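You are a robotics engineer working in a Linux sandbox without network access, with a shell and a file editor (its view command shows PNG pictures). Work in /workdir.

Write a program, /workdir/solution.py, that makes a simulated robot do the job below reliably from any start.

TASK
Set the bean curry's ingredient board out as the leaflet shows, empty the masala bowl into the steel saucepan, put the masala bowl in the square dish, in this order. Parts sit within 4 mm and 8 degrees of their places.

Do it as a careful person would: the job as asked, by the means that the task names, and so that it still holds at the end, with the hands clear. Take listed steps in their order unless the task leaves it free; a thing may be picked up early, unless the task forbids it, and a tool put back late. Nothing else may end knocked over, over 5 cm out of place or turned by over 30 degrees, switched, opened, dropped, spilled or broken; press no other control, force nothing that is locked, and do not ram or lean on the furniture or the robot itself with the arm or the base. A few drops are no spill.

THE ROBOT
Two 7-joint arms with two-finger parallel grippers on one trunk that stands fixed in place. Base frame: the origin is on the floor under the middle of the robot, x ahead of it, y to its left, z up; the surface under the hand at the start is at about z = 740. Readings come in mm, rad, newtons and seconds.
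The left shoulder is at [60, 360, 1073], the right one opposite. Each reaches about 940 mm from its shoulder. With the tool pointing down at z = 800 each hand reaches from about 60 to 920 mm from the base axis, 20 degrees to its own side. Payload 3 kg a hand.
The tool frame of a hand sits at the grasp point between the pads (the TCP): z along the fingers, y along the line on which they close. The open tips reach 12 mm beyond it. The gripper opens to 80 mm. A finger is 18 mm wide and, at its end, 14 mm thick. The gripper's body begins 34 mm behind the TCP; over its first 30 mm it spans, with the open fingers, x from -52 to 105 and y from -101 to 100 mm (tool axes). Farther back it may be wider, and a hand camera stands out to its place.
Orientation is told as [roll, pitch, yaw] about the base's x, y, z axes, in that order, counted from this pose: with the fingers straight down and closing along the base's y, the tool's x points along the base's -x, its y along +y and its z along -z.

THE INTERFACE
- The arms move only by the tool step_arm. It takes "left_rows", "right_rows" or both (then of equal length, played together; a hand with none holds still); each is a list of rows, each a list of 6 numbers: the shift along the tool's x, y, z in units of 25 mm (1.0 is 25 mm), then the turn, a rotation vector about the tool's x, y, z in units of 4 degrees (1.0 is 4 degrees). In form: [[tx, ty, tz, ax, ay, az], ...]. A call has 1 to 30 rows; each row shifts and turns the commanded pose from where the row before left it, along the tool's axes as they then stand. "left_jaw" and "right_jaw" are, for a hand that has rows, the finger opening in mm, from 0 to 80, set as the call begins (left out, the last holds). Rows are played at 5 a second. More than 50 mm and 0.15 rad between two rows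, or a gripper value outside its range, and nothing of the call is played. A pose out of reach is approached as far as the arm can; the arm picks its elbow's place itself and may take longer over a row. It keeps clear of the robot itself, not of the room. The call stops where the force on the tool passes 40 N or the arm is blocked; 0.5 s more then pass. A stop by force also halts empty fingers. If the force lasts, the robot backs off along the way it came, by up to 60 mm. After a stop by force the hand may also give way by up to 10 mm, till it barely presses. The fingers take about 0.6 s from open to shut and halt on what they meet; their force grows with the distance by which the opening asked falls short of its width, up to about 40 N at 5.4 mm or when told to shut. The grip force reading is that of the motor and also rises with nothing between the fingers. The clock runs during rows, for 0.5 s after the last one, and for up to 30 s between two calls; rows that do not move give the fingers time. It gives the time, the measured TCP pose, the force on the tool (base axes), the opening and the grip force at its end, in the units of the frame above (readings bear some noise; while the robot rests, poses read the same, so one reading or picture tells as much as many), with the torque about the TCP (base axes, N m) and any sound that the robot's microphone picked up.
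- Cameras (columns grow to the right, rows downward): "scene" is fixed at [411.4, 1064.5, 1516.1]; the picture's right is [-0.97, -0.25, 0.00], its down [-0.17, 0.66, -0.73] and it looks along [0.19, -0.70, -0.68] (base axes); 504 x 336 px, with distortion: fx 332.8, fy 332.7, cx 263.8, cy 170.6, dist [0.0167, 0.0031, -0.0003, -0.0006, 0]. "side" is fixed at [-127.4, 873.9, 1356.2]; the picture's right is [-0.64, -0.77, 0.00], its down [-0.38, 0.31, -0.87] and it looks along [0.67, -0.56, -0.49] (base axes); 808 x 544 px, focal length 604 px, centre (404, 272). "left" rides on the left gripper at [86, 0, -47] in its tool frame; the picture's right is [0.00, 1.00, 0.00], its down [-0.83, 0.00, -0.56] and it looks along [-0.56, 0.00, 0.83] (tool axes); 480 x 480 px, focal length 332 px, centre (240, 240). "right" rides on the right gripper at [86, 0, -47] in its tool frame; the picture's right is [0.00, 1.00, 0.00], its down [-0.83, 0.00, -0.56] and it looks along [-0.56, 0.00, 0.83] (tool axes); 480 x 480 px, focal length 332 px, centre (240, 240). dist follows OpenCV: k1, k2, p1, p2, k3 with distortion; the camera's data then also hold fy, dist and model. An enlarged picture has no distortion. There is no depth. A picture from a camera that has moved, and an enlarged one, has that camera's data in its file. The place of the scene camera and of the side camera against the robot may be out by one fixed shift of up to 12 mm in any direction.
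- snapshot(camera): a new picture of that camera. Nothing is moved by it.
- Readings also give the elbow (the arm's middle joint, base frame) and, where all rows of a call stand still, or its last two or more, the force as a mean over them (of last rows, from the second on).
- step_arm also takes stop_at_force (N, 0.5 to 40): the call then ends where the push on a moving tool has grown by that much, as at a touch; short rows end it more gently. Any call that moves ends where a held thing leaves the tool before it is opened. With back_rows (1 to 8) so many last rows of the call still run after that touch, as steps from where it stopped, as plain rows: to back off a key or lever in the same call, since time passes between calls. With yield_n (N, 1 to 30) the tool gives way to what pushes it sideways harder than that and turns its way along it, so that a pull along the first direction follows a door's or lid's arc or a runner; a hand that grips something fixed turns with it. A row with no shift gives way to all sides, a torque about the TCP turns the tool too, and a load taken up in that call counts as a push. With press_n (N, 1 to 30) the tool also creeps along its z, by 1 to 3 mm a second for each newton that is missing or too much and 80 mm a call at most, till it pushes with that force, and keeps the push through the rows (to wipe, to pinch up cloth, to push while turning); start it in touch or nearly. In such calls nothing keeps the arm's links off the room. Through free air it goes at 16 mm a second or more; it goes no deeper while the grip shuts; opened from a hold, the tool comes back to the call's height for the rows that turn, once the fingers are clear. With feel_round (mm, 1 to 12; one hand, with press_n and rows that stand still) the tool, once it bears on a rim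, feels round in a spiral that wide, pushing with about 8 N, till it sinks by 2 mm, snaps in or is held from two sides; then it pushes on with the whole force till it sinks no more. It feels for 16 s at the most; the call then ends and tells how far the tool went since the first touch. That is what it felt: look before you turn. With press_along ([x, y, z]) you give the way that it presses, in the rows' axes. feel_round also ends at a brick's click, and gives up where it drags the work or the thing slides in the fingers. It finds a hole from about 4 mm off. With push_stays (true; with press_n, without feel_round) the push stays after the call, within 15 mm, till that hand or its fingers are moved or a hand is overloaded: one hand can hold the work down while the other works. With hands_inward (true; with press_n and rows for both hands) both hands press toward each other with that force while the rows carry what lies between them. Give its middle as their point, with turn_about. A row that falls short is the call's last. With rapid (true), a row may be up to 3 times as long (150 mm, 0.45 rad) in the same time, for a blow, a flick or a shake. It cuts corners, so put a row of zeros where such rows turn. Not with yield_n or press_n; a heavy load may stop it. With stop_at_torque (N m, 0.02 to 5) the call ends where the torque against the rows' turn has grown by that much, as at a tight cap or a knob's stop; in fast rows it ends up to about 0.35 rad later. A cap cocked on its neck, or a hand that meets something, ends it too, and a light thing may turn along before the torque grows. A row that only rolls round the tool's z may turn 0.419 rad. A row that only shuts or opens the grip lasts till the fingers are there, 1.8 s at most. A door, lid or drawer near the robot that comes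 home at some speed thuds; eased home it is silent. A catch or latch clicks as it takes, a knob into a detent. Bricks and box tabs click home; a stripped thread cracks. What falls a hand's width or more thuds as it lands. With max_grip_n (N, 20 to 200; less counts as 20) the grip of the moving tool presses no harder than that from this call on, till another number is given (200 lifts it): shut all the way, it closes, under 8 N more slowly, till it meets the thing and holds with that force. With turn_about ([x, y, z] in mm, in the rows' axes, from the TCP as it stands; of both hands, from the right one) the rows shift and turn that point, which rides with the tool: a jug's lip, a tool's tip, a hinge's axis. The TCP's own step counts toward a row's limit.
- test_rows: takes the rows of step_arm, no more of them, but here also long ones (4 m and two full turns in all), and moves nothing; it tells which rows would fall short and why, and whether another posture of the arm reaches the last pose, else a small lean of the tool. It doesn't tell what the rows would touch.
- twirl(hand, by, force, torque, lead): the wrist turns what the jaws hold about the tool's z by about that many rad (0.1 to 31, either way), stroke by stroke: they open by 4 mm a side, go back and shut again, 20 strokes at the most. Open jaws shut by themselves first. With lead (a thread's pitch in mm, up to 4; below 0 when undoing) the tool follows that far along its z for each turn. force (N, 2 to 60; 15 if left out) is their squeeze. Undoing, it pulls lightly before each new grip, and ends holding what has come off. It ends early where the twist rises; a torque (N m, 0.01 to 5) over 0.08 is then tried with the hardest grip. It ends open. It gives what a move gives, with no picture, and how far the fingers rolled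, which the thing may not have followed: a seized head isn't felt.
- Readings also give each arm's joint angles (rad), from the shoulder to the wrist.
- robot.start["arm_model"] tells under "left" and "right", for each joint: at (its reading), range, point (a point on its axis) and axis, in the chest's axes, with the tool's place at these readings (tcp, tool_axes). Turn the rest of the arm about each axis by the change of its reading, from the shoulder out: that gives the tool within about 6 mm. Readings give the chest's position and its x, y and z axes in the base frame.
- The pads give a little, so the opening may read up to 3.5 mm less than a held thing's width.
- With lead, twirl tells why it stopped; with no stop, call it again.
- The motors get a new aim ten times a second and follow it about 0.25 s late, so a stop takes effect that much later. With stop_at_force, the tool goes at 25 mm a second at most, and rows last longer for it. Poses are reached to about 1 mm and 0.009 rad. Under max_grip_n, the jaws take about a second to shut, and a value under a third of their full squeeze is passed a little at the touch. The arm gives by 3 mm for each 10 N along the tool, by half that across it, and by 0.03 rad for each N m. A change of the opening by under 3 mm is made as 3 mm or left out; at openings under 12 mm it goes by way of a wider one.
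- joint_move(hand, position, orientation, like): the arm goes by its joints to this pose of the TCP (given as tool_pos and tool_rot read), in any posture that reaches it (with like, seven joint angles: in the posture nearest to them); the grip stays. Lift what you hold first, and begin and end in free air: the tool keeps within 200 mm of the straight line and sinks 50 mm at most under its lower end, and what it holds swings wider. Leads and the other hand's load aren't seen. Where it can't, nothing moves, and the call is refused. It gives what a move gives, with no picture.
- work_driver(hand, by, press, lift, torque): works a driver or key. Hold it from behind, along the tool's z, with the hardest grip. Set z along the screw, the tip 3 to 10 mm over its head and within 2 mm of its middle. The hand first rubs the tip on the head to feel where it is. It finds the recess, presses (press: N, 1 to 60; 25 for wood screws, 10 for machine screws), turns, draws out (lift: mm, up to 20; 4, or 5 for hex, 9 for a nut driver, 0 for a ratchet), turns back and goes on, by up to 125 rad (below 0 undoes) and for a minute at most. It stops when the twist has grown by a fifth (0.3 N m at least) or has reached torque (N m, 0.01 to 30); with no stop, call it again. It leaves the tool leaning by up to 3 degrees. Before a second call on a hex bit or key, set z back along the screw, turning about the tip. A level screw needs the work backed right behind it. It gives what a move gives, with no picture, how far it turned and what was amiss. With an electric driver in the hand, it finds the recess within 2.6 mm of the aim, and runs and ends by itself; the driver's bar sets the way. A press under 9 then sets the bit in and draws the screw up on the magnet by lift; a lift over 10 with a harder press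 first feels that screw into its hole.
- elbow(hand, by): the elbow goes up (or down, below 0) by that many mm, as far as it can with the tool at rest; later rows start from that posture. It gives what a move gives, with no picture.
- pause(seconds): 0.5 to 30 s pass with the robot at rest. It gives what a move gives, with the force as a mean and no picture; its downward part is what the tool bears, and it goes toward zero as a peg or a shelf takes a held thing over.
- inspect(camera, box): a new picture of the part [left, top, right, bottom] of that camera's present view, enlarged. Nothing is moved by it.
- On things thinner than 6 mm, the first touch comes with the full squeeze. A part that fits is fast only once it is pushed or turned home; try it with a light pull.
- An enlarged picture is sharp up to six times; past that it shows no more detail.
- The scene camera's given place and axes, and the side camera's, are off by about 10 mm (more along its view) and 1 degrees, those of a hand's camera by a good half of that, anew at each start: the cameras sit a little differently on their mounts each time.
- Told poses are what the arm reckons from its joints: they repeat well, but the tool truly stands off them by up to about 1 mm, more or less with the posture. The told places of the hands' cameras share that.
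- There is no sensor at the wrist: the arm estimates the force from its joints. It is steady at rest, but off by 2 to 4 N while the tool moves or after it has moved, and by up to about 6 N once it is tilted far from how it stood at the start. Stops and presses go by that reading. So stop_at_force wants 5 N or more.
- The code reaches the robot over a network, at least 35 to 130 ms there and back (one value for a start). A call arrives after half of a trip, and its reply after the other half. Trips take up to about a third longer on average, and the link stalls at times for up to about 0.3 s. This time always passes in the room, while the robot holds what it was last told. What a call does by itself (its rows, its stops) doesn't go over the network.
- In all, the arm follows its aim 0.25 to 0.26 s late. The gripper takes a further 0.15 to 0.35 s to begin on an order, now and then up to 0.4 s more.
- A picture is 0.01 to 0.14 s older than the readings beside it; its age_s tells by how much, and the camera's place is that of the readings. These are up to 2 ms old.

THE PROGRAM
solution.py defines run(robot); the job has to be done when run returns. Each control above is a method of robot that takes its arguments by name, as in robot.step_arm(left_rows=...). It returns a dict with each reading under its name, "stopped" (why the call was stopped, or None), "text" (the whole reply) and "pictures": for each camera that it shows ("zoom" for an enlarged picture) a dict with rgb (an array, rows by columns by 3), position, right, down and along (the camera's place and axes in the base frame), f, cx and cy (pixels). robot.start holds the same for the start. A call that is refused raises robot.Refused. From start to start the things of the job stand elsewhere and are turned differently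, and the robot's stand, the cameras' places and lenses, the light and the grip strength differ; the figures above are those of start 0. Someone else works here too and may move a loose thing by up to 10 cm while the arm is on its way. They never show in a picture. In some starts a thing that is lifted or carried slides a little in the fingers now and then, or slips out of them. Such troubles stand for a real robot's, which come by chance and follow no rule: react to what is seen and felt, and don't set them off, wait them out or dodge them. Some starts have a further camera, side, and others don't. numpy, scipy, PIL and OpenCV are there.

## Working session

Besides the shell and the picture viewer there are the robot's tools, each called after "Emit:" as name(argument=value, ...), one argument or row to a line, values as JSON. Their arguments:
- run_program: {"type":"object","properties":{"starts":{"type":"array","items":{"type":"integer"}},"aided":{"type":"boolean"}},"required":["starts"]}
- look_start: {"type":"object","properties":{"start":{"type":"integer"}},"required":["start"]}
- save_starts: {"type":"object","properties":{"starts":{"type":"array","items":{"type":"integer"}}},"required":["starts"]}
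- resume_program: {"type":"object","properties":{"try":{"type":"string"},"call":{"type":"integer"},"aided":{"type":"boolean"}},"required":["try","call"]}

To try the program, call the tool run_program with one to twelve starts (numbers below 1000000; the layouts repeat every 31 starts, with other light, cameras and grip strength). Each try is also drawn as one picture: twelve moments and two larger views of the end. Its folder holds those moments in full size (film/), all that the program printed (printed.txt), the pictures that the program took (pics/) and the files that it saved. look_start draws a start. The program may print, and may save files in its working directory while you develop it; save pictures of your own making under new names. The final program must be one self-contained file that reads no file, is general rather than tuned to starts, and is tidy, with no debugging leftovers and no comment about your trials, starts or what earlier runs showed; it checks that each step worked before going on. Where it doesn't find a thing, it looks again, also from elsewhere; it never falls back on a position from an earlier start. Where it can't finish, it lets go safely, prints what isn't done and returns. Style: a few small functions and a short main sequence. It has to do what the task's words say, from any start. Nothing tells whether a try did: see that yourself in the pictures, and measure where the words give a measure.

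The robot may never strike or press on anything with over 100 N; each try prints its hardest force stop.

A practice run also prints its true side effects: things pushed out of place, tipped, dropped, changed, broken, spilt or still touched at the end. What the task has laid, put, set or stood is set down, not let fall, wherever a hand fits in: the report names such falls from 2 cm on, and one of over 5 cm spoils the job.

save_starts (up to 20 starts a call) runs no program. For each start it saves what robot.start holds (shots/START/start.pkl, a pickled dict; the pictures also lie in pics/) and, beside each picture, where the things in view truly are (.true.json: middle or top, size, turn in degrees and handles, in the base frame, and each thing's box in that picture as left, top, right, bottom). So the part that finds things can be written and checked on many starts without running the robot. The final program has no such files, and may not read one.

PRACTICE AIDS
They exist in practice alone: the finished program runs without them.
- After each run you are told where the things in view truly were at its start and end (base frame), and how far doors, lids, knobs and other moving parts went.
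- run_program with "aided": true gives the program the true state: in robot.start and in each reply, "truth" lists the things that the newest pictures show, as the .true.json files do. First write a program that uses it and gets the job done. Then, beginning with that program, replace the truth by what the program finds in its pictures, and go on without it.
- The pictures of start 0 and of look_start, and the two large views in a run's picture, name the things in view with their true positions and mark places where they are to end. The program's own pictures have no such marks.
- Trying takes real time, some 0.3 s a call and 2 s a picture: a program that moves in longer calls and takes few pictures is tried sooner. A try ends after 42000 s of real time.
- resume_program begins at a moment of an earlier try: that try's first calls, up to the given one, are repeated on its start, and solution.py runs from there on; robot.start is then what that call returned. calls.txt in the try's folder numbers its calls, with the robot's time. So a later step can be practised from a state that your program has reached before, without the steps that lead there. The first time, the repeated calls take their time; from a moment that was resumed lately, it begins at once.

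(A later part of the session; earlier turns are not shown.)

```bash
cd /workdir && wc -l p*.py solution.py && cat p1_head.py p2_models.py p3_vision.py
```

```text
    97 p1_head.py
   125 p2_models.py
   250 p3_vision.py
   219 p4_plan.py
    89 p5_arm.py
   379 p6_task.py
    41 p9_dev.py
    94 plan0.py
  1200 solution.py
  2494 total
"""Set out the curry's ingredient board, empty the masala into the pan, put its bowl in the dish.

Units are mm and degrees in the base frame. A pose is [x, y, z, yaw, lean]: a turn about the
vertical, then a tilt about the turned y axis. A thing's pose is that of the middle of its foot.
"""
import cv2
import numpy as np
from scipy.optimize import least_squares
from scipy.spatial import ConvexHull
from scipy.spatial.transform import Rotation

RNG = np.random.default_rng(0)
TABLE = 740.0


class Trouble(Exception):
    """A step did not work."""


class BoardMoved(Trouble):
    """The board has to be found again."""


# ---------------------------------------------------------------- geometry

def axes(poses):
    """Rotation matrices of one or many poses."""
    return Rotation.from_euler('ZY', np.asarray(poses, float)[..., 3:5], degrees=True).as_matrix()


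def placed(points, poses):
    """Points (n, 3) of a thing's own frame, in the base frame at each of the poses."""
    poses = np.asarray(poses, float)
    return np.asarray(points, float) @ np.swapaxes(axes(poses), -1, -2) + poses[..., None, :3]


def shifted(pose, x=0.0, y=0.0, z=0.0):
    """The pose, moved along its own axes."""
    return np.r_[placed([[x, y, z]], pose)[0], pose[3:]]


def raised(poses, by):
    return np.asarray(poses, float) + [0, 0, by, 0, 0]


def wrapped(angle):
    return (angle + 180) % 360 - 180


def grid(*ranges):
    return np.stack(np.meshgrid(*ranges, indexing='ij'), -1).reshape(-1, len(ranges)).astype(float)


def ring(radius, z, count=8, x=0, y=0, start=0):
    a = np.radians(start) + np.linspace(0, 2 * np.pi, count, endpoint=False)
    return np.c_[x + radius * np.cos(a), y + radius * np.sin(a), np.full(count, float(z))]


def disc(radius, z, x=0):
    return np.vstack([ring(radius, z, 7, x), ring(radius / 2, z, 3, x)])


def wall(radius, low, high):
    return np.vstack([ring(radius, low), ring(radius, high, start=22)])


def frame(a, b, z):
    return np.vstack([grid(np.linspace(-a, a, 5) * .85, [-b, b], [z]),
                      grid([-a, a], np.linspace(-b, b, 4) * .85, [z])])


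def sheet(across, up):
    """Points on the face of the leaning leaflet."""
    return grid(across, up) @ [[1, 0, 0], [0, .574, .819]]


def hoop(radius, z, count=36, x=0, y=0):
    """Short strokes (n, 2, 3) round a circle."""
    return np.stack([ring(radius, z, count, x, y), ring(radius, z, count, x, y, .5)], 1)


def strokes(corners, step=6):
    """Short strokes (n, 2, 3) along a chain of lines."""
    out = []
    for a, b in zip(np.array(corners[:-1], float), np.array(corners[1:], float)):
        length = np.linalg.norm(b - a)
        middles = np.linspace(a, b, 2 * max(1, int(length / step)) + 1)[1::2]
        out += [(p, p + .2 * (b - a) / length) for p in middles]
    return np.array(out)


def oblong(a, b, corner, z, step):
    """Strokes along the straight sides of a rectangle with round corners, clockwise."""
    u, v = a - corner, b - corner
    sides = [(-u, b, u, b), (a, v, a, -v), (u, -b, -u, -b), (-a, -v, -a, v)]
    return np.vstack([strokes([(x0, y0, z), (x1, y1, z)], step) for x0, y0, x1, y1 in sides])


# ---------------------------------------------------------------- the things

# The leaflet's order, and each place on the board.
PLACES = {'pepper': (-47, 84), 'oil': (-129, 84), 'jug': (119, 84), 'salt': (31, 84),
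          'butter beans': (-43, -4), 'chickpeas': (-129, -4), 'chilli': (129, -4),
          'baked beans': (43, -4), 'spoon': (0, -86)}
POTS = ('butter beans', 'chickpeas', 'baked beans')
POINTING = ('jug', 'spoon')                         # their turn on the board matters
TALL = ('pepper', 'oil', 'salt', 'jug', *POTS)      # can be stood up again if they fall over
BOARD_TOP, POCKET_FLOOR, DISH_FLOOR = 18, 11, 4
POCKET_RADIUS = {'pepper': 21.5, 'oil': 21, 'jug': 26, 'salt': 20.5, 'chilli': 25.4,
                 **dict.fromkeys(POTS, 26.4)}

# Height of the grasp over the foot, and the width there.
GRIP = {'pepper': (86, 39), 'oil': (100, 21), 'jug': (58, 54), 'salt': (47, 37), 'chilli': (24, 55),
        'bowl': (27, 57), 'spoon': (14.5, 13), **dict.fromkeys(POTS, (37, 56))}

# Room that a thing takes up, as upright cylinders (x, radius, height).
SOLID = {'pepper': [(0, 20.5, 103), (0, 6, 111)], 'oil': [(0, 20, 76), (0, 15, 86), (0, 11, 114)],
         'jug': [(0, 28, 75), (34, 6, 68), (42, 6, 68), (-27, 6, 75)], 'salt': [(0, 19.5, 72)],
         'chilli': [(0, 28, 30)], 'bowl': [(0, 29, 35)], 'dish': [(0, 60, 12)],
         'spoon': [(x, 7, 14) for x in range(-113, 70, 14)] + [(85, 21, 14), (99, 21, 14)],
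         'pan': [(0, 84, 112)] + [(x, 15, 125) for x in range(90, 215, 20)],
         **dict.fromkeys(POTS, [(0, 29, 50)])}

# Outlines of round things, as cones (radius and height below, radius and height above, rim shows).
CONES = {'pepper': [(19.8, 0, 19.5, 26, 0), (16, 46, 19, 70, 0), (19, 82, 18.7, 94, 1), (4, 105, 3.5, 110, 1)],
         'oil': [(20, 2, 19.8, 30, 0), (18, 34, 18, 62, 1), (10, 99.5, 9.9, 113.5, 1)],
         'jug': [(25, 1.5, 27.7, 74, 1), (21.8, 4, 24, 57, 1)],
         'salt': [(19.5, 2, 19.2, 36, 0), (15.3, 43, 15.5, 44, 0), (15.8, 50.5, 14, 69, 1)],
         'chilli': [(23.8, 1, 27.5, 29.5, 1), (24.6, 29, 24.6, 29, 1)],
         'bowl': [(23, 1, 29, 35, 1), (21, 7, 21, 7, 1)],
         'pan': [(77, 90, 77, 90, 1)],
         **dict.fromkeys(POTS, [(24.7, 1, 28.9, 49, 1), (25.8, 49, 25.8, 49, 1)])}
SLOT = [(-122.5, -94.2), (57, -94.2), (57, -109), (122.5, -109), (122.5, -63), (57, -63), (57, -77.8),
        (-122.5, -77.8), (-122.5, -94.2)]
EDGES = {'board': np.vstack([hoop(r, BOARD_TOP, 36, *PLACES[n]) for n, r in POCKET_RADIUS.items()]
                            + [strokes([(*p, BOARD_TOP) for p in SLOT]), oblong(180, 122, 15, BOARD_TOP, 9)]),
         'spoon': np.vstack([strokes([(63, 5.6, 7), (-40, 6.8, 7), (-120.7, 6.8, 7), (-120.7, -6.8, 7),
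                                      (-40, -6.8, 7), (63, -5.6, 7)], 8),
                             hoop(21, 11.5) * [1.37, 1, 1] + [91.2, 0, 0]]),
         'dish': np.vstack([oblong(49.5, 49.5, 22, 11, 5), oblong(46, 46, 22, 11.5, 5)])}
JUG_HANDLE = strokes([(29, 3.4, 66), (45, 3.4, 64), (46.5, 0, 62), (45, -3.4, 64), (29, -3.4, 66)], 1.5)

# Colours are log(red / green), log(blue / green) and log(brightness), less those of the table.
# A patch is seen from above ('top'), from the side that it faces ('wall'), or lacks the colour ('not').
GREEN, WOOD, WHITE, STEEL = (0, 0, -.1), (.41, -.24, .15), (.18, .1, .2), (.17, .12, -.6)


def pot_patches(outside, beans):
    return [(wall(27, 15, 40), outside, 'wall'), (disc(16, 42), beans, 'top'), (ring(40, 50), beans, 'not')]


PATCHES = {
    'pepper': [(wall(19, 12, 55), (.25, -.06, -1.06), 'wall'), (ring(14, 97), (.33, .02, -.85), 'top'),
               (ring(34, 90), (.25, -.02, -1), 'not')],
    'oil': [(wall(18, 15, 42), (.25, -.47, -.34), 'wall'), (disc(13, 62), (.32, -.65, -.05), 'top'),
            (disc(6, 114), (.41, -.16, .06), 'top'), (ring(30, 62), (.35, -.6, -.15), 'not')],
    'jug': [(wall(22, 15, 45), (.42, -.02, -.46), 'wall'), (disc(18, 58), (.78, -.12, -.25), 'top'),
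            (ring(38, 58), (.6, -.1, -.3), 'not')],
    'salt': [(wall(18, 12, 36), (.18, .06, -.09), 'wall'), (disc(10, 70), (.19, .17, .3), 'top'),
             (ring(32, 60), WHITE, 'not')],
    'butter beans': pot_patches((-.08, .27, -.58), (.34, -.19, .14)),
    'chickpeas': pot_patches((.27, -.42, -.37), (.46, -.69, -.09)),
    'baked beans': pot_patches((.12, .07, -.09), (.57, -.23, -.09)),
    'chilli': [(wall(26, 8, 22), (-.04, -.04, -.45), 'wall'), (disc(15, 22), (.62, -.12, -.75), 'top'),
               (ring(25.5, 30, 12), (.14, .08, -.05), 'top'), (ring(40, 30), (.5, -.1, -.6), 'not')],
    'spoon': [(disc(14, 8, 92), WOOD, 'top'), (grid(range(-110, 60, 20), [0], [10]), WOOD, 'top'),
              (np.vstack([grid(range(-110, 60, 40), [-16, 16], [7]), grid([-130, 130], [0], [7]),
                          grid([92], [-29, 29], [7])]), WOOD, 'not')],
    'bowl': [(disc(15, 10), (.63, -.32, -.73), 'top'), (ring(30, 10, 12), (.03, .02, -.12), 'top')],
    'dish': [(disc(34, 4), (.19, .16, .43), 'top'), (ring(70, 0, 12), GREEN, 'top')],
    'pan': [(disc(35, 16), (.22, -.14, .3), 'top'), (ring(72, 90, 12), STEEL, 'top'),
            (ring(100, 100, 12), STEEL, 'not'), (grid(range(120, 200, 12), [0], [100]), (.15, .12, -1.1), 'top')],
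    'board': [(frame(170, 114, 18), WOOD, 'top'), (frame(192, 134, 18), WOOD, 'not')],
    'leaflet': [(sheet(np.linspace(-200, 200, 11), [5, 22]), WHITE, 'top'),
                (sheet([-203, 203], range(20, 200, 30)), WHITE, 'top'),
                (grid(np.linspace(-200, 200, 11), [-12], [0]), GREEN, 'top'),
                (sheet([-225, 225], [5, 30, 60]), GREEN, 'top')],
}

# For long things: the patches of a round part that is sought first, and its place along the thing.
ANYWHERE = {'board': grid(range(400, 850, 22), range(-300, 450, 22), [TABLE], range(-180, 0, 15), [0]),
            'leaflet': grid(range(650, 1150, 14), range(-300, 600, 25), [TABLE], range(-114, -60, 8), [0])}
MARKS = {'spoon': ([(disc(14, 8), WOOD, 'top'), (ring(32, 7), WOOD, 'not')], 92), 'pan': (PATCHES['pan'][:3], 0)}
SEARCH_ORDER = ('dish', 'pan', 'spoon', 'oil', 'jug', 'bowl', 'chickpeas', 'baked beans', 'butter beans',
                'chilli', 'salt', 'pepper')          # those that are hardest to mistake come first
LEEWAY = {'spoon': (10, 3), 'dish': (14, 45), 'pan': (22, 0)}      # shift and turn that colours leave open
LEAST_SHARPNESS = {'bowl': .4, 'jug': .55, 'pan': .5}


def side_patches(name):
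    """The patches of a thing that lies on its side."""
    (_, radius, height), colour = SOLID[name][0], PATCHES[name][0][1]
    along = np.linspace(8, .8 * height - 4, 5)
    return [(grid([-.8 * radius], [-8, 0, 8], along), colour, 'top'),
            (grid([0], [-radius - 8, radius + 8], along), colour, 'not')]


def place_of(name, board):
    return shifted(board, *PLACES[name], POCKET_FLOOR)


def body(name, margin=0):
    """Points on a thing's hull, in its own frame."""
    return np.vstack([ring(r + margin, z, x=x) for x, r, top in SOLID[name] for z in (0, top)])


def over_board(poses, board):
    return (abs((poses[..., :3] - board[:3]) @ axes(board))[..., :2] < [180, 122]).all(-1)


def resting(name, poses, world):
    """The poses at the height of what lies under them."""
    poses = np.array(poses, float)
    floor = BOARD_TOP * over_board(poses, world['board'])
    if name in PLACES:
        off = np.linalg.norm((poses - place_of(name, world['board']))[..., :2], axis=-1)
        floor = np.where(off < 8, POCKET_FLOOR, floor)
    if name == 'bowl' and 'dish' in world:
        floor = np.where(np.linalg.norm((poses - world['dish'])[..., :2], axis=-1) < 25, DISH_FLOOR, floor)
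    poses[..., 2] = TABLE + floor + SOLID[name][0][1] * (poses[..., 4] > 45)
    return poses


# ---------------------------------------------------------------- seeing

CAMERA = np.array([-86.0, 0, 47])                                        # in the frame of the hand's pose
CAMERA_AXES = np.array([[0, .827, .563], [1, 0, 0], [0, .563, -.827]])   # right, down, along as columns
WINDOWS = (7, 4, 2.5, 2)                                                 # how far an edge is sought, in pixels
WIDE_WINDOWS = (20, 12) + WINDOWS


def sample(image, pixels):
    flat = pixels.reshape(-1, 2).astype(np.float32)
    padded = np.resize(flat, (len(flat) // 1024 + 1, 1024, 2))
    out = cv2.remap(image, padded, None, cv2.INTER_LINEAR, borderValue=0)
    return out.reshape(-1, image.shape[2])[:len(flat)].reshape(*pixels.shape[:-1], -1)


class View:
    """A hand camera's picture: its colours against the table's, its slopes and its place."""

    def __init__(self, picture, opening, mount, green=None):
        self.focal, self.centre = picture['f'], np.array([picture['cx'], picture['cy']]) - .5
        self.told = np.array(picture['position'], float), Rotation.from_matrix(
            np.c_[picture['right'], picture['down'], picture['along']])
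        self.remount(mount)
        log = np.log(cv2.GaussianBlur(picture['rgb'].astype(np.float32), (0, 0), 1.0) + 12)
        self.slopes = [cv2.Sobel(log, -1, *way) / 8 for way in ((1, 0), (0, 1))]
        tint = log @ np.float32([[1, 0, 1 / 3], [-1, -1, 1 / 3], [0, 1, 1 / 3]])
        if green is None:
            green = np.median(tint[tint[..., 0] < np.percentile(tint[..., 0], 30)], 0)
        table = tint[(abs(tint - green) < [.06, .08, 1]).all(-1)]
        self.green = np.median(table, 0) if len(table) > 5000 else green
        self.free = np.ones((*log.shape[:2], 1), np.float32)
        self.tint = tint - self.green
        for side in (-1, 1):
            finger = [(x, side * (opening / 2 + y), z) for x in (-11, 11)
                      for y, z in ((-1, -13), (15, -13), (-1, 8), (28, 24), (5, 34))]
            self.hide([(finger - CAMERA) @ CAMERA_AXES @ self.axes.T + self.position])

    def remount(self, mount):
        """Correct the told place by a shift and a turn in the camera's own frame."""
        position, turn = self.told
        self.position = position + turn.apply(mount[:3])
        self.axes = (turn * Rotation.from_rotvec(mount[3:], degrees=True)).as_matrix()
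        return self

    def project(self, points):
        rays = (points - self.position) @ self.axes
        return rays[..., :2] / np.maximum(rays[..., 2:], 1) * self.focal + self.centre

    def trace(self, edges, poses):
        """Pixels of the strokes at these poses, and their normals in the picture."""
        ends = self.project(placed(edges.reshape(-1, 3), poses))
        along = ends[..., 1::2, :] - ends[..., ::2, :]
        along /= np.linalg.norm(along, axis=-1, keepdims=True) + 1e-9
        return ends[..., ::2, :], along[..., ::-1] * [-1, 1]

    def hide(self, parts):
        """Leave out what these convex hulls (parts, points, 3) cover."""
        for points in parts:
            if ((points - self.position) @ self.axes[:, 2]).min() > 10:
                cv2.fillConvexPoly(self.free, cv2.convexHull(np.int32(self.project(points))), 0)

    def shows(self, pixels):
        return sample(self.free, pixels)[..., 0] > .99


def likeness(patches, views, poses):
    """How well the colours agree with a thing at each pose, from 0 to about 1."""
    shares, stray = [], 0
    for points, colour, kind in patches:
        spots, hits, count = placed(points, poses), 0, 0
        for view in views:
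            pixels = view.project(spots)
            seen = view.shows(pixels)
            if kind == 'wall':
                ray, out = view.position - spots, spots - placed(points * [0, 0, 1], poses)
                seen &= (ray * out).sum(-1) > .3 * np.linalg.norm(ray, axis=-1) * np.linalg.norm(out, axis=-1)
            miss = (((sample(view.tint, pixels) - np.float32(colour)) / np.float32([.13, .18, .42])) ** 2).sum(-1)
            hits, count = hits + (seen / (1 + miss ** 2)).sum(1), count + seen.sum(1)
        share = (hits + .5 * (kind == 'wall')) / (count + 1)
        if kind == 'not':
            stray = stray + share
        else:
            shares.append(share + .03)
    return np.prod(shares, 0) ** (1 / len(shares)) * (1 - stray)


def outline(name, pose, view):
    """The strokes of a thing that this view can see, in the thing's frame."""
    eye = (view.position - pose[:3]) @ axes(pose)
    away, parts = np.hypot(*eye[:2]) + 1e-6, [EDGES[name]] if name in EDGES else []
    for r0, z0, r1, z1, rim in CONES.get(name, []):
        if rim:
            parts.append(hoop(r1, z1))
        if z1 > z0:
            graze, foot = (r0 + (r1 - r0) / (z1 - z0) * (eye[2] - z0)) / away, hoop(r0, z0)
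            parts.append(foot[foot[:, 0, :2] @ eye[:2] > graze * r0 * away])
            for side in (-1, 1) if abs(graze) < .95 else ():
                a = np.arctan2(eye[1], eye[0]) + side * np.arccos(graze)
                parts.append(strokes([(r * np.cos(a), r * np.sin(a), z) for r, z in ((r0, z0), (r1, z1))], 4))
    edges = np.vstack(parts)
    return edges[view.shows(view.trace(edges, pose)[0])] if len(edges) else edges


def sharpness(edges, view, poses):
    """How clearly the picture has edges along these strokes, at each pose."""
    if not len(edges):
        return np.zeros(len(poses))
    pixels, normal = view.trace(edges, poses)
    gx, gy = (sample(slope, pixels) for slope in view.slopes)
    nx, ny = normal[..., :1], normal[..., 1:]
    across, along = (np.linalg.norm(g, axis=-1) for g in (gx * nx + gy * ny, gx * ny - gy * nx))
    return np.log1p(np.maximum(across - 1.5 * along, 0) / .04).mean(1)


def search(score, poses, spread, keep=40, rounds=6):
    """The best pose and its score, by breeding the best of the given ones."""
    for i in range(rounds):
        best = poses[np.argsort(-score(poses))[:max(4, keep >> i)]]
        young = np.repeat(best, 30, 0)
        poses = np.vstack([best, young + RNG.normal(size=young.shape) * spread * .6 ** i])
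    scores = score(poses)
    return poses[scores.argmax()], scores.max()


def refine(name, view, pose):
    """Fit the thing's outline near the pose; also gives how sharp it is."""
    reach, swing = (11, 16) if pose[4] else LEEWAY.get(name, (7, 0))
    edges, steps = outline(name, pose, view), np.arange(-reach, reach + .1, 1.25)
    poses = pose + grid(steps, steps, [0], np.unique(np.linspace(-swing, swing, 11)), [0])
    return search(lambda p: sharpness(edges, view, p), poses, np.array([.8, .8, 0, swing / 9, 0]), 12, 5)


def find_large(name, views, poses):
    """The board or the leaflet by its colours, starting from these poses."""
    return search(lambda p: likeness(PATCHES[name], views, p), poses, np.array([10, 13, 0, 6, 0]))[0]


def table_top(views):
    """The table as an area: a function that tells how far inside it each spot lies."""
    spots = grid(range(250, 1150, 15), range(-900, 1000, 15), [TABLE], [0], [0])
    sides = ConvexHull(spots[likeness([(disc(10, 0), GREEN, 'top')], views, spots) > .8, :2]).equations
    return lambda spots: -(spots[:, :2] @ sides[:, :2].T + sides[:, 2]).max(1)


def near(pose, radius):
    return lambda spots: radius - np.linalg.norm((spots - pose)[:, :2], axis=1)


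def find(name, views, world, area, lying=False):
    """The pose in this area that best fits a thing's colours, and its score."""
    patches = side_patches(name) if lying else PATCHES[name]
    mark, offset = ([(disc(10, 25), patches[0][1], 'top')], 25) if lying else MARKS.get(name, (None, 0))
    poses = grid(range(280, 1020, 9), range(-700, 850, 9), [TABLE], [0], [0])
    poses = resting(name, poses[area(poses) > -offset], world)
    if not len(poses):
        return world[name], 0.0
    if mark:
        poses = poses[np.argsort(-likeness(mark, views, poses))[:60]]
        poses = (poses[:, None] + grid([0], [0], [0], range(0, 360, 4), [0])).reshape(-1, 5)
        poses[:, :3] = placed([[-offset, 0, 0]], poses)[:, 0]
        poses = resting(name, poses + [0, 0, 0, 0, 90 * lying], world)
    return search(lambda p: likeness(patches, views, p), poses, np.array([4, 4, 0, 3 * bool(mark), 0]))


def find_all(views, world, known, missed):
    """Find the things that are not known, each clear of those before it and of where it was missed."""
    table, found = table_top(views), {name: world[name] for name in ('leaflet', *known)}
    for name in sorted(SEARCH_ORDER, key=lambda name: name == missed):
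        taken = {**found, name: world[name]} if name == missed else found

        def area(spots):
            return np.minimum(table(spots), gap(spots[:, :3], taken)) - 12

        if name not in known:
            fits = [find(name, views, world, area, lying) for lying in {False, name == missed and name in TALL}]
            found[name] = max(fits, key=lambda fit: fit[1])[0]
    return found


def best_fit(name, view, world, guesses, patches):
    """The guess whose outline and colours fit best, refined; None if none fits."""
    others, fits = {other: world[other] for other in world.keys() & SOLID.keys() - {name}}, []
    for guess in guesses:
        pose, sharp = refine(name, view, resting(name, guess, world))
        colour = likeness([patch for patch in patches if patch[2] != 'not'], [view], pose[None])[0]
        if sharp > LEAST_SHARPNESS.get(name, .75) and colour > .2 and gap(shifted(pose, z=10)[:3], others) > -5:
            fits.append((sharp * min(colour, .4), pose))
    return max(fits, key=lambda fit: fit[0])[1] if fits else None


def sight(name, view, world):
    """The thing's exact pose at or near the place where it was last seen, upright or fallen; or None."""
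    old = world[name]
    guesses = [old * [1, 1, 1, 1, 0]] + [find(name, [view], world, near(old, radius))[0] for radius in (25, 130)]
    pose = None if old[4] else best_fit(name, view, world, guesses, PATCHES[name])
    if pose is None and name in TALL:
        middle = SOLID[name][0][2] * .45
        centre = shifted(find(name, [view], world, near(old, 130), lying=True)[0], z=middle)
        fallen = [shifted(centre + [0, 0, 0, turn, 0], z=-middle) for turn in range(0, 360, 30)]
        pose = best_fit(name, view, world, fallen + [old] * bool(old[4]), side_patches(name))
    if pose is None and old[4]:
        pose = best_fit(name, view, world, guesses, PATCHES[name])
    return pose


def sight_glass(name, view, world):
    """The same for the emptied bowl, which shows nothing but its outline."""
    fits = [refine(name, view, resting(name, world[name] + step, world))
            for step in grid([-14, 0, 14], [-14, 0, 14], [0], [0], [0])]
    pose, sharp = max(fits, key=lambda fit: fit[1])
    return pose if sharp > .3 else None


def jug_turn(view, pose):
    """The jug's pose with its handle's direction, and by how much that beats any other direction."""
    poses = np.r_[pose[:3], 0, 0] + grid([0], [0], [0], np.arange(0, 360, .5), [0])
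    scores = sharpness(JUG_HANDLE, view, poses) * view.shows(view.project(placed([[38, 0, 66]], poses)))[:, 0]
    best = scores.argmax()
    return poses[best], scores[best] - scores[abs(wrapped(poses[:, 3] - poses[best, 3])) > 20].max()


def fit_board(views, pose, windows, calibrate=False):
    """Fit the board's edges, and on request the camera's mount. Also gives the share of edges met."""
    state, edges = np.r_[pose, np.zeros(6)], EDGES['board']
    free = [0, 1, 3] + [*range(5, 11)] * calibrate

    def traces():
        return [(v.remount(state[5:]) if calibrate else v).trace(edges, state[:5]) for v in views]

    def misses(values):
        state[free] = values
        return np.concatenate([((now - mark) * normal).sum(1)[clear]
                               for (now, _), (mark, normal, clear) in zip(traces(), marks)])

    for window in windows:
        marks, shown, steps = [], 0, np.arange(-window, window + .1, .25)
        for view, (pixels, normal) in zip(views, traces()):
            across = pixels[:, None] + steps[:, None] * normal[:, None]
            rise = sum(sample(view.slopes[i], across)[..., 0] * normal[:, i, None] for i in (0, 1))
            peak, seen = rise.argmax(1), view.shows(across).all(1)
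            clear = seen & (rise.max(1) > .015) & (peak > 0) & (peak < len(steps) - 1)
            marks.append((pixels + steps[peak, None] * normal, normal, clear))
            shown += seen.sum()
        if sum(mark[2].sum() for mark in marks) < 25:
            return pose, state[5:], 0.0
        fit = least_squares(misses, state[free], loss='cauchy', f_scale=window / 8, x_scale='jac', max_nfev=15)
        state[free] = fit.x
    return state[:5], state[5:], (abs(fit.fun) < 1.2).sum() / shown
```

```bash
cd /workdir && cat p6_task.py
```

```text
# ---------------------------------------------------------------- the job

SURVEY = {'left': [(420, 170, 1150, 0, 0), (680, 200, 1130, 0, 12), (680, 520, 1130, 0, 12), (420, 560, 1150, 0, 0)],
          'right': [(420, -80, 1150, 0, 0), (680, -110, 1130, 0, 12), (680, -400, 1130, 0, 12),
                    (420, -400, 1150, 0, 0)]}
TRIES = 6
AWKWARD = 42                                         # a move that costs more is made by way of a free spot


class Cook:
    """What is known of the table, and the steps of the job."""

    def __init__(self, robot):
        self.arms = {hand: Arm(robot, hand) for hand in SHOULDER}
        self.arm = self.arms['right']
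        self.world, self.views = {}, {}
        self.seated, self.emptied = [], False
        self.load = self.hold = self.origin = None

    # Getting about

    def use(self, hand):
        """Go on with this hand, empty and in a plain posture; the other one waits aside."""
        if self.arm.hand != hand or self.arm.wound_up():
            self.travel(PARK[self.arm.hand], 80)
            if self.arm.wound_up():
                self.arm.unwind()
            self.arm = self.arms[hand]

    def hand_cost(self):
        return {hand: 3 * (hand != self.arm.hand) for hand in SHOULDER}

    def load_points(self, hand_pose):
        """The hull of what is carried, with the hand at this pose."""
        lean = np.r_[0, 0, 0, self.hold[3:]]
        return placed((body(self.load) - self.hold[:3]) @ axes(lean), hand_pose)

    def hull(self):
        hand = hand_points(self.arm.read('opening') if self.load else 80)
        return np.vstack([hand, self.load_points(np.zeros(5))]) if self.load else hand

    def travel(self, pose, jaw=None):
        hand, world = self.arm.hand, without(self.world, self.load)
        self.arm.move(route(hand, self.arm.pose(), unwound(hand, pose), self.hull(), world), jaw)
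        if self.load:
            self.check_grip()

    # Looking

    def survey(self, missed=None):
        """Look over the whole table with both hands and find everything that is not yet set out."""
        for hand in ('left', 'right'):
            self.use(hand)
            self.views[hand] = []
            for pose in SURVEY[hand]:
                self.travel(pose, 80)
                self.views[hand].append(self.arm.look())
        self.world['leaflet'] = find_large('leaflet', self.all_views(), ANYWHERE['leaflet'])
        if 'board' not in self.world:
            self.calibrate()
            self.world['leaflet'] = find_large('leaflet', self.all_views(), ANYWHERE['leaflet'])
        self.world.update(find_all(self.all_views(), self.world, self.seated, missed))

    def all_views(self):
        return [view.remount(self.arms[hand].mount) for hand in self.views for view in self.views[hand]]

    def calibrate(self):
        """Measure the board, and by it how each hand's camera sits on its mount."""
        board = find_large('board', self.all_views(), ANYWHERE['board'])
        for hand in ('right', 'left'):
            self.use(hand)
            out, views = board[:2] - SHOULDER[hand][:2], []
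            target = np.r_[board[:2] - out * max(0, 1 - 620 / np.linalg.norm(out)), TABLE + BOARD_TOP]
            middle = np.degrees(np.arctan2(out[1], out[0])) + WRIST_MIDDLE[hand]
            for turn, distance, lean in ((-125, 340, 15), (-45, 280, -15), (35, 340, 34), (120, 320, 5)):
                yaw = middle + turn * np.sign(WRIST_MIDDLE[hand])
                self.travel(look_pose(hand, target, self.world, distance, yaw, lean, 1 / 8)[0])
                views.append(self.arm.look())
            fits = [fit_board(views, board + [0, 0, 0, flip, 0], WIDE_WINDOWS, True) for flip in (0, 180)]
            board, self.arm.mount, support = max(fits, key=lambda fit: fit[2])
            if support < .6:
                raise Trouble('the board was not made out')
        self.world['board'] = board

    def measure_board(self, views, windows=WINDOWS):
        """Follow the board, which slides easily; gives whether its edges were found."""
        for view in views:
            for name in self.world.keys() & SOLID.keys() - {self.load}:
                view.hide(placed(body(name, 3), self.world[name]).reshape(-1, 16, 3))
        board, _, support = fit_board(views, self.world['board'], windows)
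        if support > .55:
            self.move_board(board)
        return support > .55

    def move_board(self, board):
        self.world['board'] = board
        self.world.update({name: place_of(name, board) for name in self.seated})

    def find_board_again(self):
        """Look at the whole board from high up, after it was not where it had been."""
        old, views = self.world['board'], []
        for turn in (-50, 50):
            yaw = self.arm.pose()[3] + turn
            self.travel(look_pose(self.arm.hand, old[:3], self.world, 420, yaw, 15, 1 / 8)[0], 80)
            views.append(self.look())
        steps = range(-105, 106, 15)
        guess = find_large('board', views, old + grid(steps, steps, [0], range(-30, 31, 10), [0]))
        for board in (guess, old):
            self.move_board(board)
            if self.measure_board(views, WIDE_WINDOWS):
                return

    def look(self):
        """A picture from the working hand, less what it holds."""
        view = self.arm.look()
        if self.load:
            view.hide(self.load_points(self.arm.pose()).reshape(-1, 16, 3))
        return view

    def sight(self, name, view):
        return (sight_glass if name == 'bowl' and self.emptied else sight)(name, view, self.world)

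    def look_at(self, name, lean, turn):
        """One close look from above; gives the thing's pose, or None."""
        target = shifted(self.world[name], z=90 if name == 'pan' else 30)[:3]
        looks = {hand: look_pose(hand, target, self.world, 240, arm.pose()[3] + turn, lean,
                                 1 / 10 if turn else 1 / 60)
                 for hand, arm in self.arms.items()}
        hand = min(looks, key=lambda hand: looks[hand][1] + self.hand_cost()[hand])
        if looks[hand][1] > BLOCKED:
            return None
        self.use(hand)
        self.travel(looks[hand][0], 80)
        view = self.arm.look()
        pose = self.sight(name, view)
        if pose is not None and name == 'jug' and not pose[4]:
            pose, margin = jug_turn(self.arm.zoom(view, shifted(pose, z=60)[:3], 65), pose)
            pose = pose if margin > .15 else None
        self.follow_neighbours(name, view)
        if pose is not None:
            self.world[name] = pose
            if over_board(pose, self.world['board']):
                self.measure_board([view])
            if np.linalg.norm(shifted(pose, z=30)[:2] - target[:2]) < 30:
                return pose

    def follow_neighbours(self, name, view):
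        """Note where other things in full view have gone, if they are no longer at their places."""
        for other in self.world.keys() & SOLID.keys() - {name, *self.seated}:
            if view.shows(view.project(placed(body(other), self.world[other]))).all():
                pose, score = find(other, [view], self.world, near(self.world[other], 130))
                if score > .4 and np.linalg.norm((pose - self.world[other])[:2]) > 25:
                    self.world[other] = pose

    def locate(self, name):
        """The thing's exact pose: look where it was, then from other sides, then over the whole table."""
        for _ in range(2):
            for lean, turn in ((34, 0), (25, 90), (15, -180)):
                pose = self.look_at(name, lean, turn)
                if pose is not None:
                    return pose
            self.survey(name)
        raise Trouble(f'the {name} was not found')

    def confirm(self, name):
        """Measure the thing once more from where the hand is; it must not have been moved."""
        old, new = self.world[name], self.sight(name, self.look())
        if new is None or new[4] != old[4] or np.linalg.norm((new - old)[:2]) > LEEWAY.get(name, (7,))[0]:
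            raise Trouble(f'the {name} is no longer where it was')
        self.world[name] = old + np.clip(new - old, -2.5, 2.5) * [1, 1, 0, name == 'spoon', 0]

    # Handling

    def check_grip(self):
        if self.arm.read('grip_force') < 8 or abs(self.arm.read('opening') - GRIP[self.load][1]) > 5.5:
            raise Trouble(f'the {self.load} is not in the hand')

    def pick(self, name, hand, hold):
        def grasp():
            return unwound(hand, holding(grasp_level(name, self.world[name], self.world), hold))

        self.use(hand)
        self.travel(raised(grasp(), 70), GRIP[name][1] + 16)
        self.confirm(name)
        self.arm.move(line(self.arm.pose(), raised(grasp(), 55)))
        self.arm.move(line(self.arm.pose(), grasp()), stop_at_force=6)
        self.arm.set_jaw(GRIP[name][1] - 8)
        self.load, self.origin = name, self.world[name]
        self.hold = hold_of(self.origin, self.arm.pose())
        self.check_grip()
        self.arm.rise(45)
        self.check_grip()

    def turned(self, goal):
        return best_turn(self.load, goal, self.arm.hand, self.hold, self.world)

    def hand_over(self, pose, height=0):
        return unwound(self.arm.hand, raised(holding(grasp_level(self.load, pose, self.world), self.hold), height))

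    def lower(self, pose):
        """Lower the load to this pose by touch; gives how much too high it stays."""
        target = self.hand_over(pose)
        self.arm.move(line(self.arm.pose(), raised(target, 14), 10))
        self.arm.follow(line(self.arm.pose(), raised(target, 0 if self.load == 'spoon' else -5), 3), stop_at_force=5)
        self.check_grip()
        return self.arm.pose()[2] - target[2]

    def release(self, pose):
        self.arm.set_jaw(self.arm.read('opening') + 10)
        self.world[self.load], self.load = pose, None
        self.arm.rise(70)

    def set_down(self, pose):
        self.travel(self.hand_over(pose, 25))
        self.lower(pose)
        self.release(pose)

    def seat(self):
        """Put the load into its pocket, easing it in if it lands on the rim."""
        def place():
            return place_of(self.load, self.world['board']) + spin

        views, spin = [], 0
        spin = self.turned(place()) - place()
        aside = -40 * (self.load == 'spoon')         # the spoon would hide its slot
        for height in (80, 22):
            self.travel(self.hand_over(shifted(place(), y=aside), height))
            views.append(self.look())
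            if not self.measure_board(views):
                raise BoardMoved('the board is no longer where it was')
        seat_level = self.hand_over(place())[2]
        if self.lower(place()) > 3.5 and self.load != 'spoon':
            self.arm.press_down()
            if self.arm.pose()[2] > seat_level + 3.5:
                self.arm.press_down(feel_round=4)
            if self.arm.pose()[2] > seat_level + 3.5:
                raise Trouble(f'the {self.load} did not go into its pocket')
        self.release(place())

    def let_go(self):
        """Put back what is held, or else open the hand, and get clear."""
        if self.load and self.arm.read('grip_force') > 8:
            try:
                self.arm.rise(20)
                return self.set_down(self.origin)
            except Trouble:
                pose = self.arm.pose()
                self.arm.follow(line(pose, raised(pose, TABLE - pose[2]), 5), stop_at_force=5)
        if self.load:
            self.world[self.load][:2] = self.load_points(self.arm.pose()).mean(0)[:2]
            self.arm.set_jaw(GRIP[self.load][1] + 16)
            self.load = None
        self.arm.rise(70)

    def shift(self, name, goal, later, pouring=False):
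        """Stand the thing on a free spot from which it can go to the goal when the table is as told."""
        spot, (_, hand, hold) = plan_detour(name, goal, self.all_views(), self.world, later, self.hand_cost(), pouring)
        self.pick(name, hand, hold)
        self.origin = self.turned(spot)
        self.set_down(self.origin)
        self.locate(name)

    def fetch(self, name, goal, pouring=False):
        """Take the thing so that it can go to the goal, by way of a free spot if need be."""
        for limit in (AWKWARD, BLOCKED, BLOCKED, BLOCKED):
            pose = self.world[name]
            cost, hand, hold = plan_move(name, pose, goal, self.world, self.hand_cost(), pouring)
            if cost < limit and not pose[4] and not over_board(pose, self.world['board']):
                return self.pick(name, hand, hold)
            self.shift(name, goal, self.world, pouring)
        raise Trouble(f'the {name} could not be brought within reach')

    def pour(self):
        """Tip the bowl over the pan and shake it until it is seen to be empty."""
        arm = self.arm
        sweep = plan_pour(arm.hand, self.hull(), without(self.world, 'bowl'))
        entry = within_reach(arm.hand, line(sweep[0] - [0, 0, 0, 0, 45], sweep[0], turn=5))
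        upright = within_reach(arm.hand, sweep[:1] - [0, 0, 0, 0, 45])
        self.travel(upright[0])
        arm.move(entry)
        try:
            self.confirm('pan')
            arm.move(sweep)
            for _ in range(3):
                arm.move(np.array([shifted(sweep[-1], 12 * way, 0, 8 * way) for way in [1, -1] * 5 + [0]]))
                self.check_grip()
                if not self.masala_left():
                    self.emptied = True
                    break
        finally:
            if arm.read('grip_force') > 8:
                arm.move(np.vstack([line(arm.pose(), sweep[0]), entry[::-1], upright]))
        if not self.emptied:
            raise Trouble('the masala sticks in the bowl')

    def masala_left(self):
        view = self.arm.look()
        inside = np.vstack([ring(21 + z / 5, z, 60) for z in range(4, 32, 2)])
        pixels = view.project(placed((inside - self.hold[:3]) @ axes(np.r_[0, 0, 0, self.hold[3:]]), self.arm.pose()))
        red, _, bright = sample(view.tint, pixels)[view.shows(pixels)].T
        return ((red > .33) & (bright < -.2)).mean() > .03

    # The steps

    def is_set(self, name):
        off = self.world[name] - place_of(name, self.world['board'])
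        return np.linalg.norm(off[:2]) < 3 and not off[4] and (name not in POINTING or abs(wrapped(off[3])) < 5)

    def clear_the_way(self):
        """Bring nearer now whatever the things set out before it would put out of reach."""
        later = dict(self.world)
        for name in PLACES:
            goal = place_of(name, self.world['board'])
            if ease(name, later) > max(AWKWARD / 2, ease(name, self.world) + 5):
                self.locate(name)
                self.shift(name, goal, later)
            later[name] = goal

    def set_out(self, name):
        self.locate(name)
        if not self.is_set(name):
            self.fetch(name, place_of(name, self.world['board']))
            self.seat()
            self.locate(name)
        if not self.is_set(name):
            raise Trouble(f'the {name} is not at its place')
        self.seated.append(name)

    def bowl_place(self):
        return np.r_[self.world['dish'][:2], TABLE + DISH_FLOOR, 0, 0]

    def empty_bowl(self):
        for name in ('pan', 'dish', 'bowl'):
            self.locate(name)
        self.fetch('bowl', self.bowl_place(), pouring=True)
        self.pour()

    def put_bowl_in_dish(self):
        if not self.load:
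            self.locate('dish')
            self.locate('bowl')
            self.fetch('bowl', self.bowl_place())
        spin = self.turned(self.bowl_place()) - self.bowl_place()
        self.travel(self.hand_over(self.bowl_place() + spin, 75))
        self.confirm('dish')
        if abs(self.lower(self.bowl_place() + spin)) > 6:
            raise Trouble('the bowl did not come down on the dish')
        self.release(self.bowl_place() + spin)
        if np.linalg.norm((self.locate('bowl') - self.bowl_place())[:2]) > 4:
            raise Trouble('the bowl is not in the middle of the dish')

    def persist(self, step, *args):
        """Try a step until it works, tidying up after each trouble."""
        for attempt in range(TRIES):
            try:
                return step(*args)
            except Trouble as trouble:
                print(f'Trouble: {trouble}.')
                self.let_go()
                if attempt == TRIES - 1:
                    raise
                if isinstance(trouble, BoardMoved):
                    self.find_board_again()


def run(robot):
    cook = Cook(robot)
    steps = [('look over the table', cook.survey), ('clear the way', cook.clear_the_way)]
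    steps += [(f'set out the {name}', cook.set_out, name) for name in PLACES]
    steps += [('empty the masala bowl', cook.empty_bowl), ('put the bowl in the dish', cook.put_bowl_in_dish)]
    try:
        while steps:
            cook.persist(*steps[0][1:])
            steps.pop(0)
        cook.travel(PARK[cook.arm.hand], 80)
    except (Trouble, robot.Refused) as trouble:
        print(f'Stopped: {trouble}.')
    print('Not done: ' + ', '.join(step[0] for step in steps) if steps else 'Done.')
```

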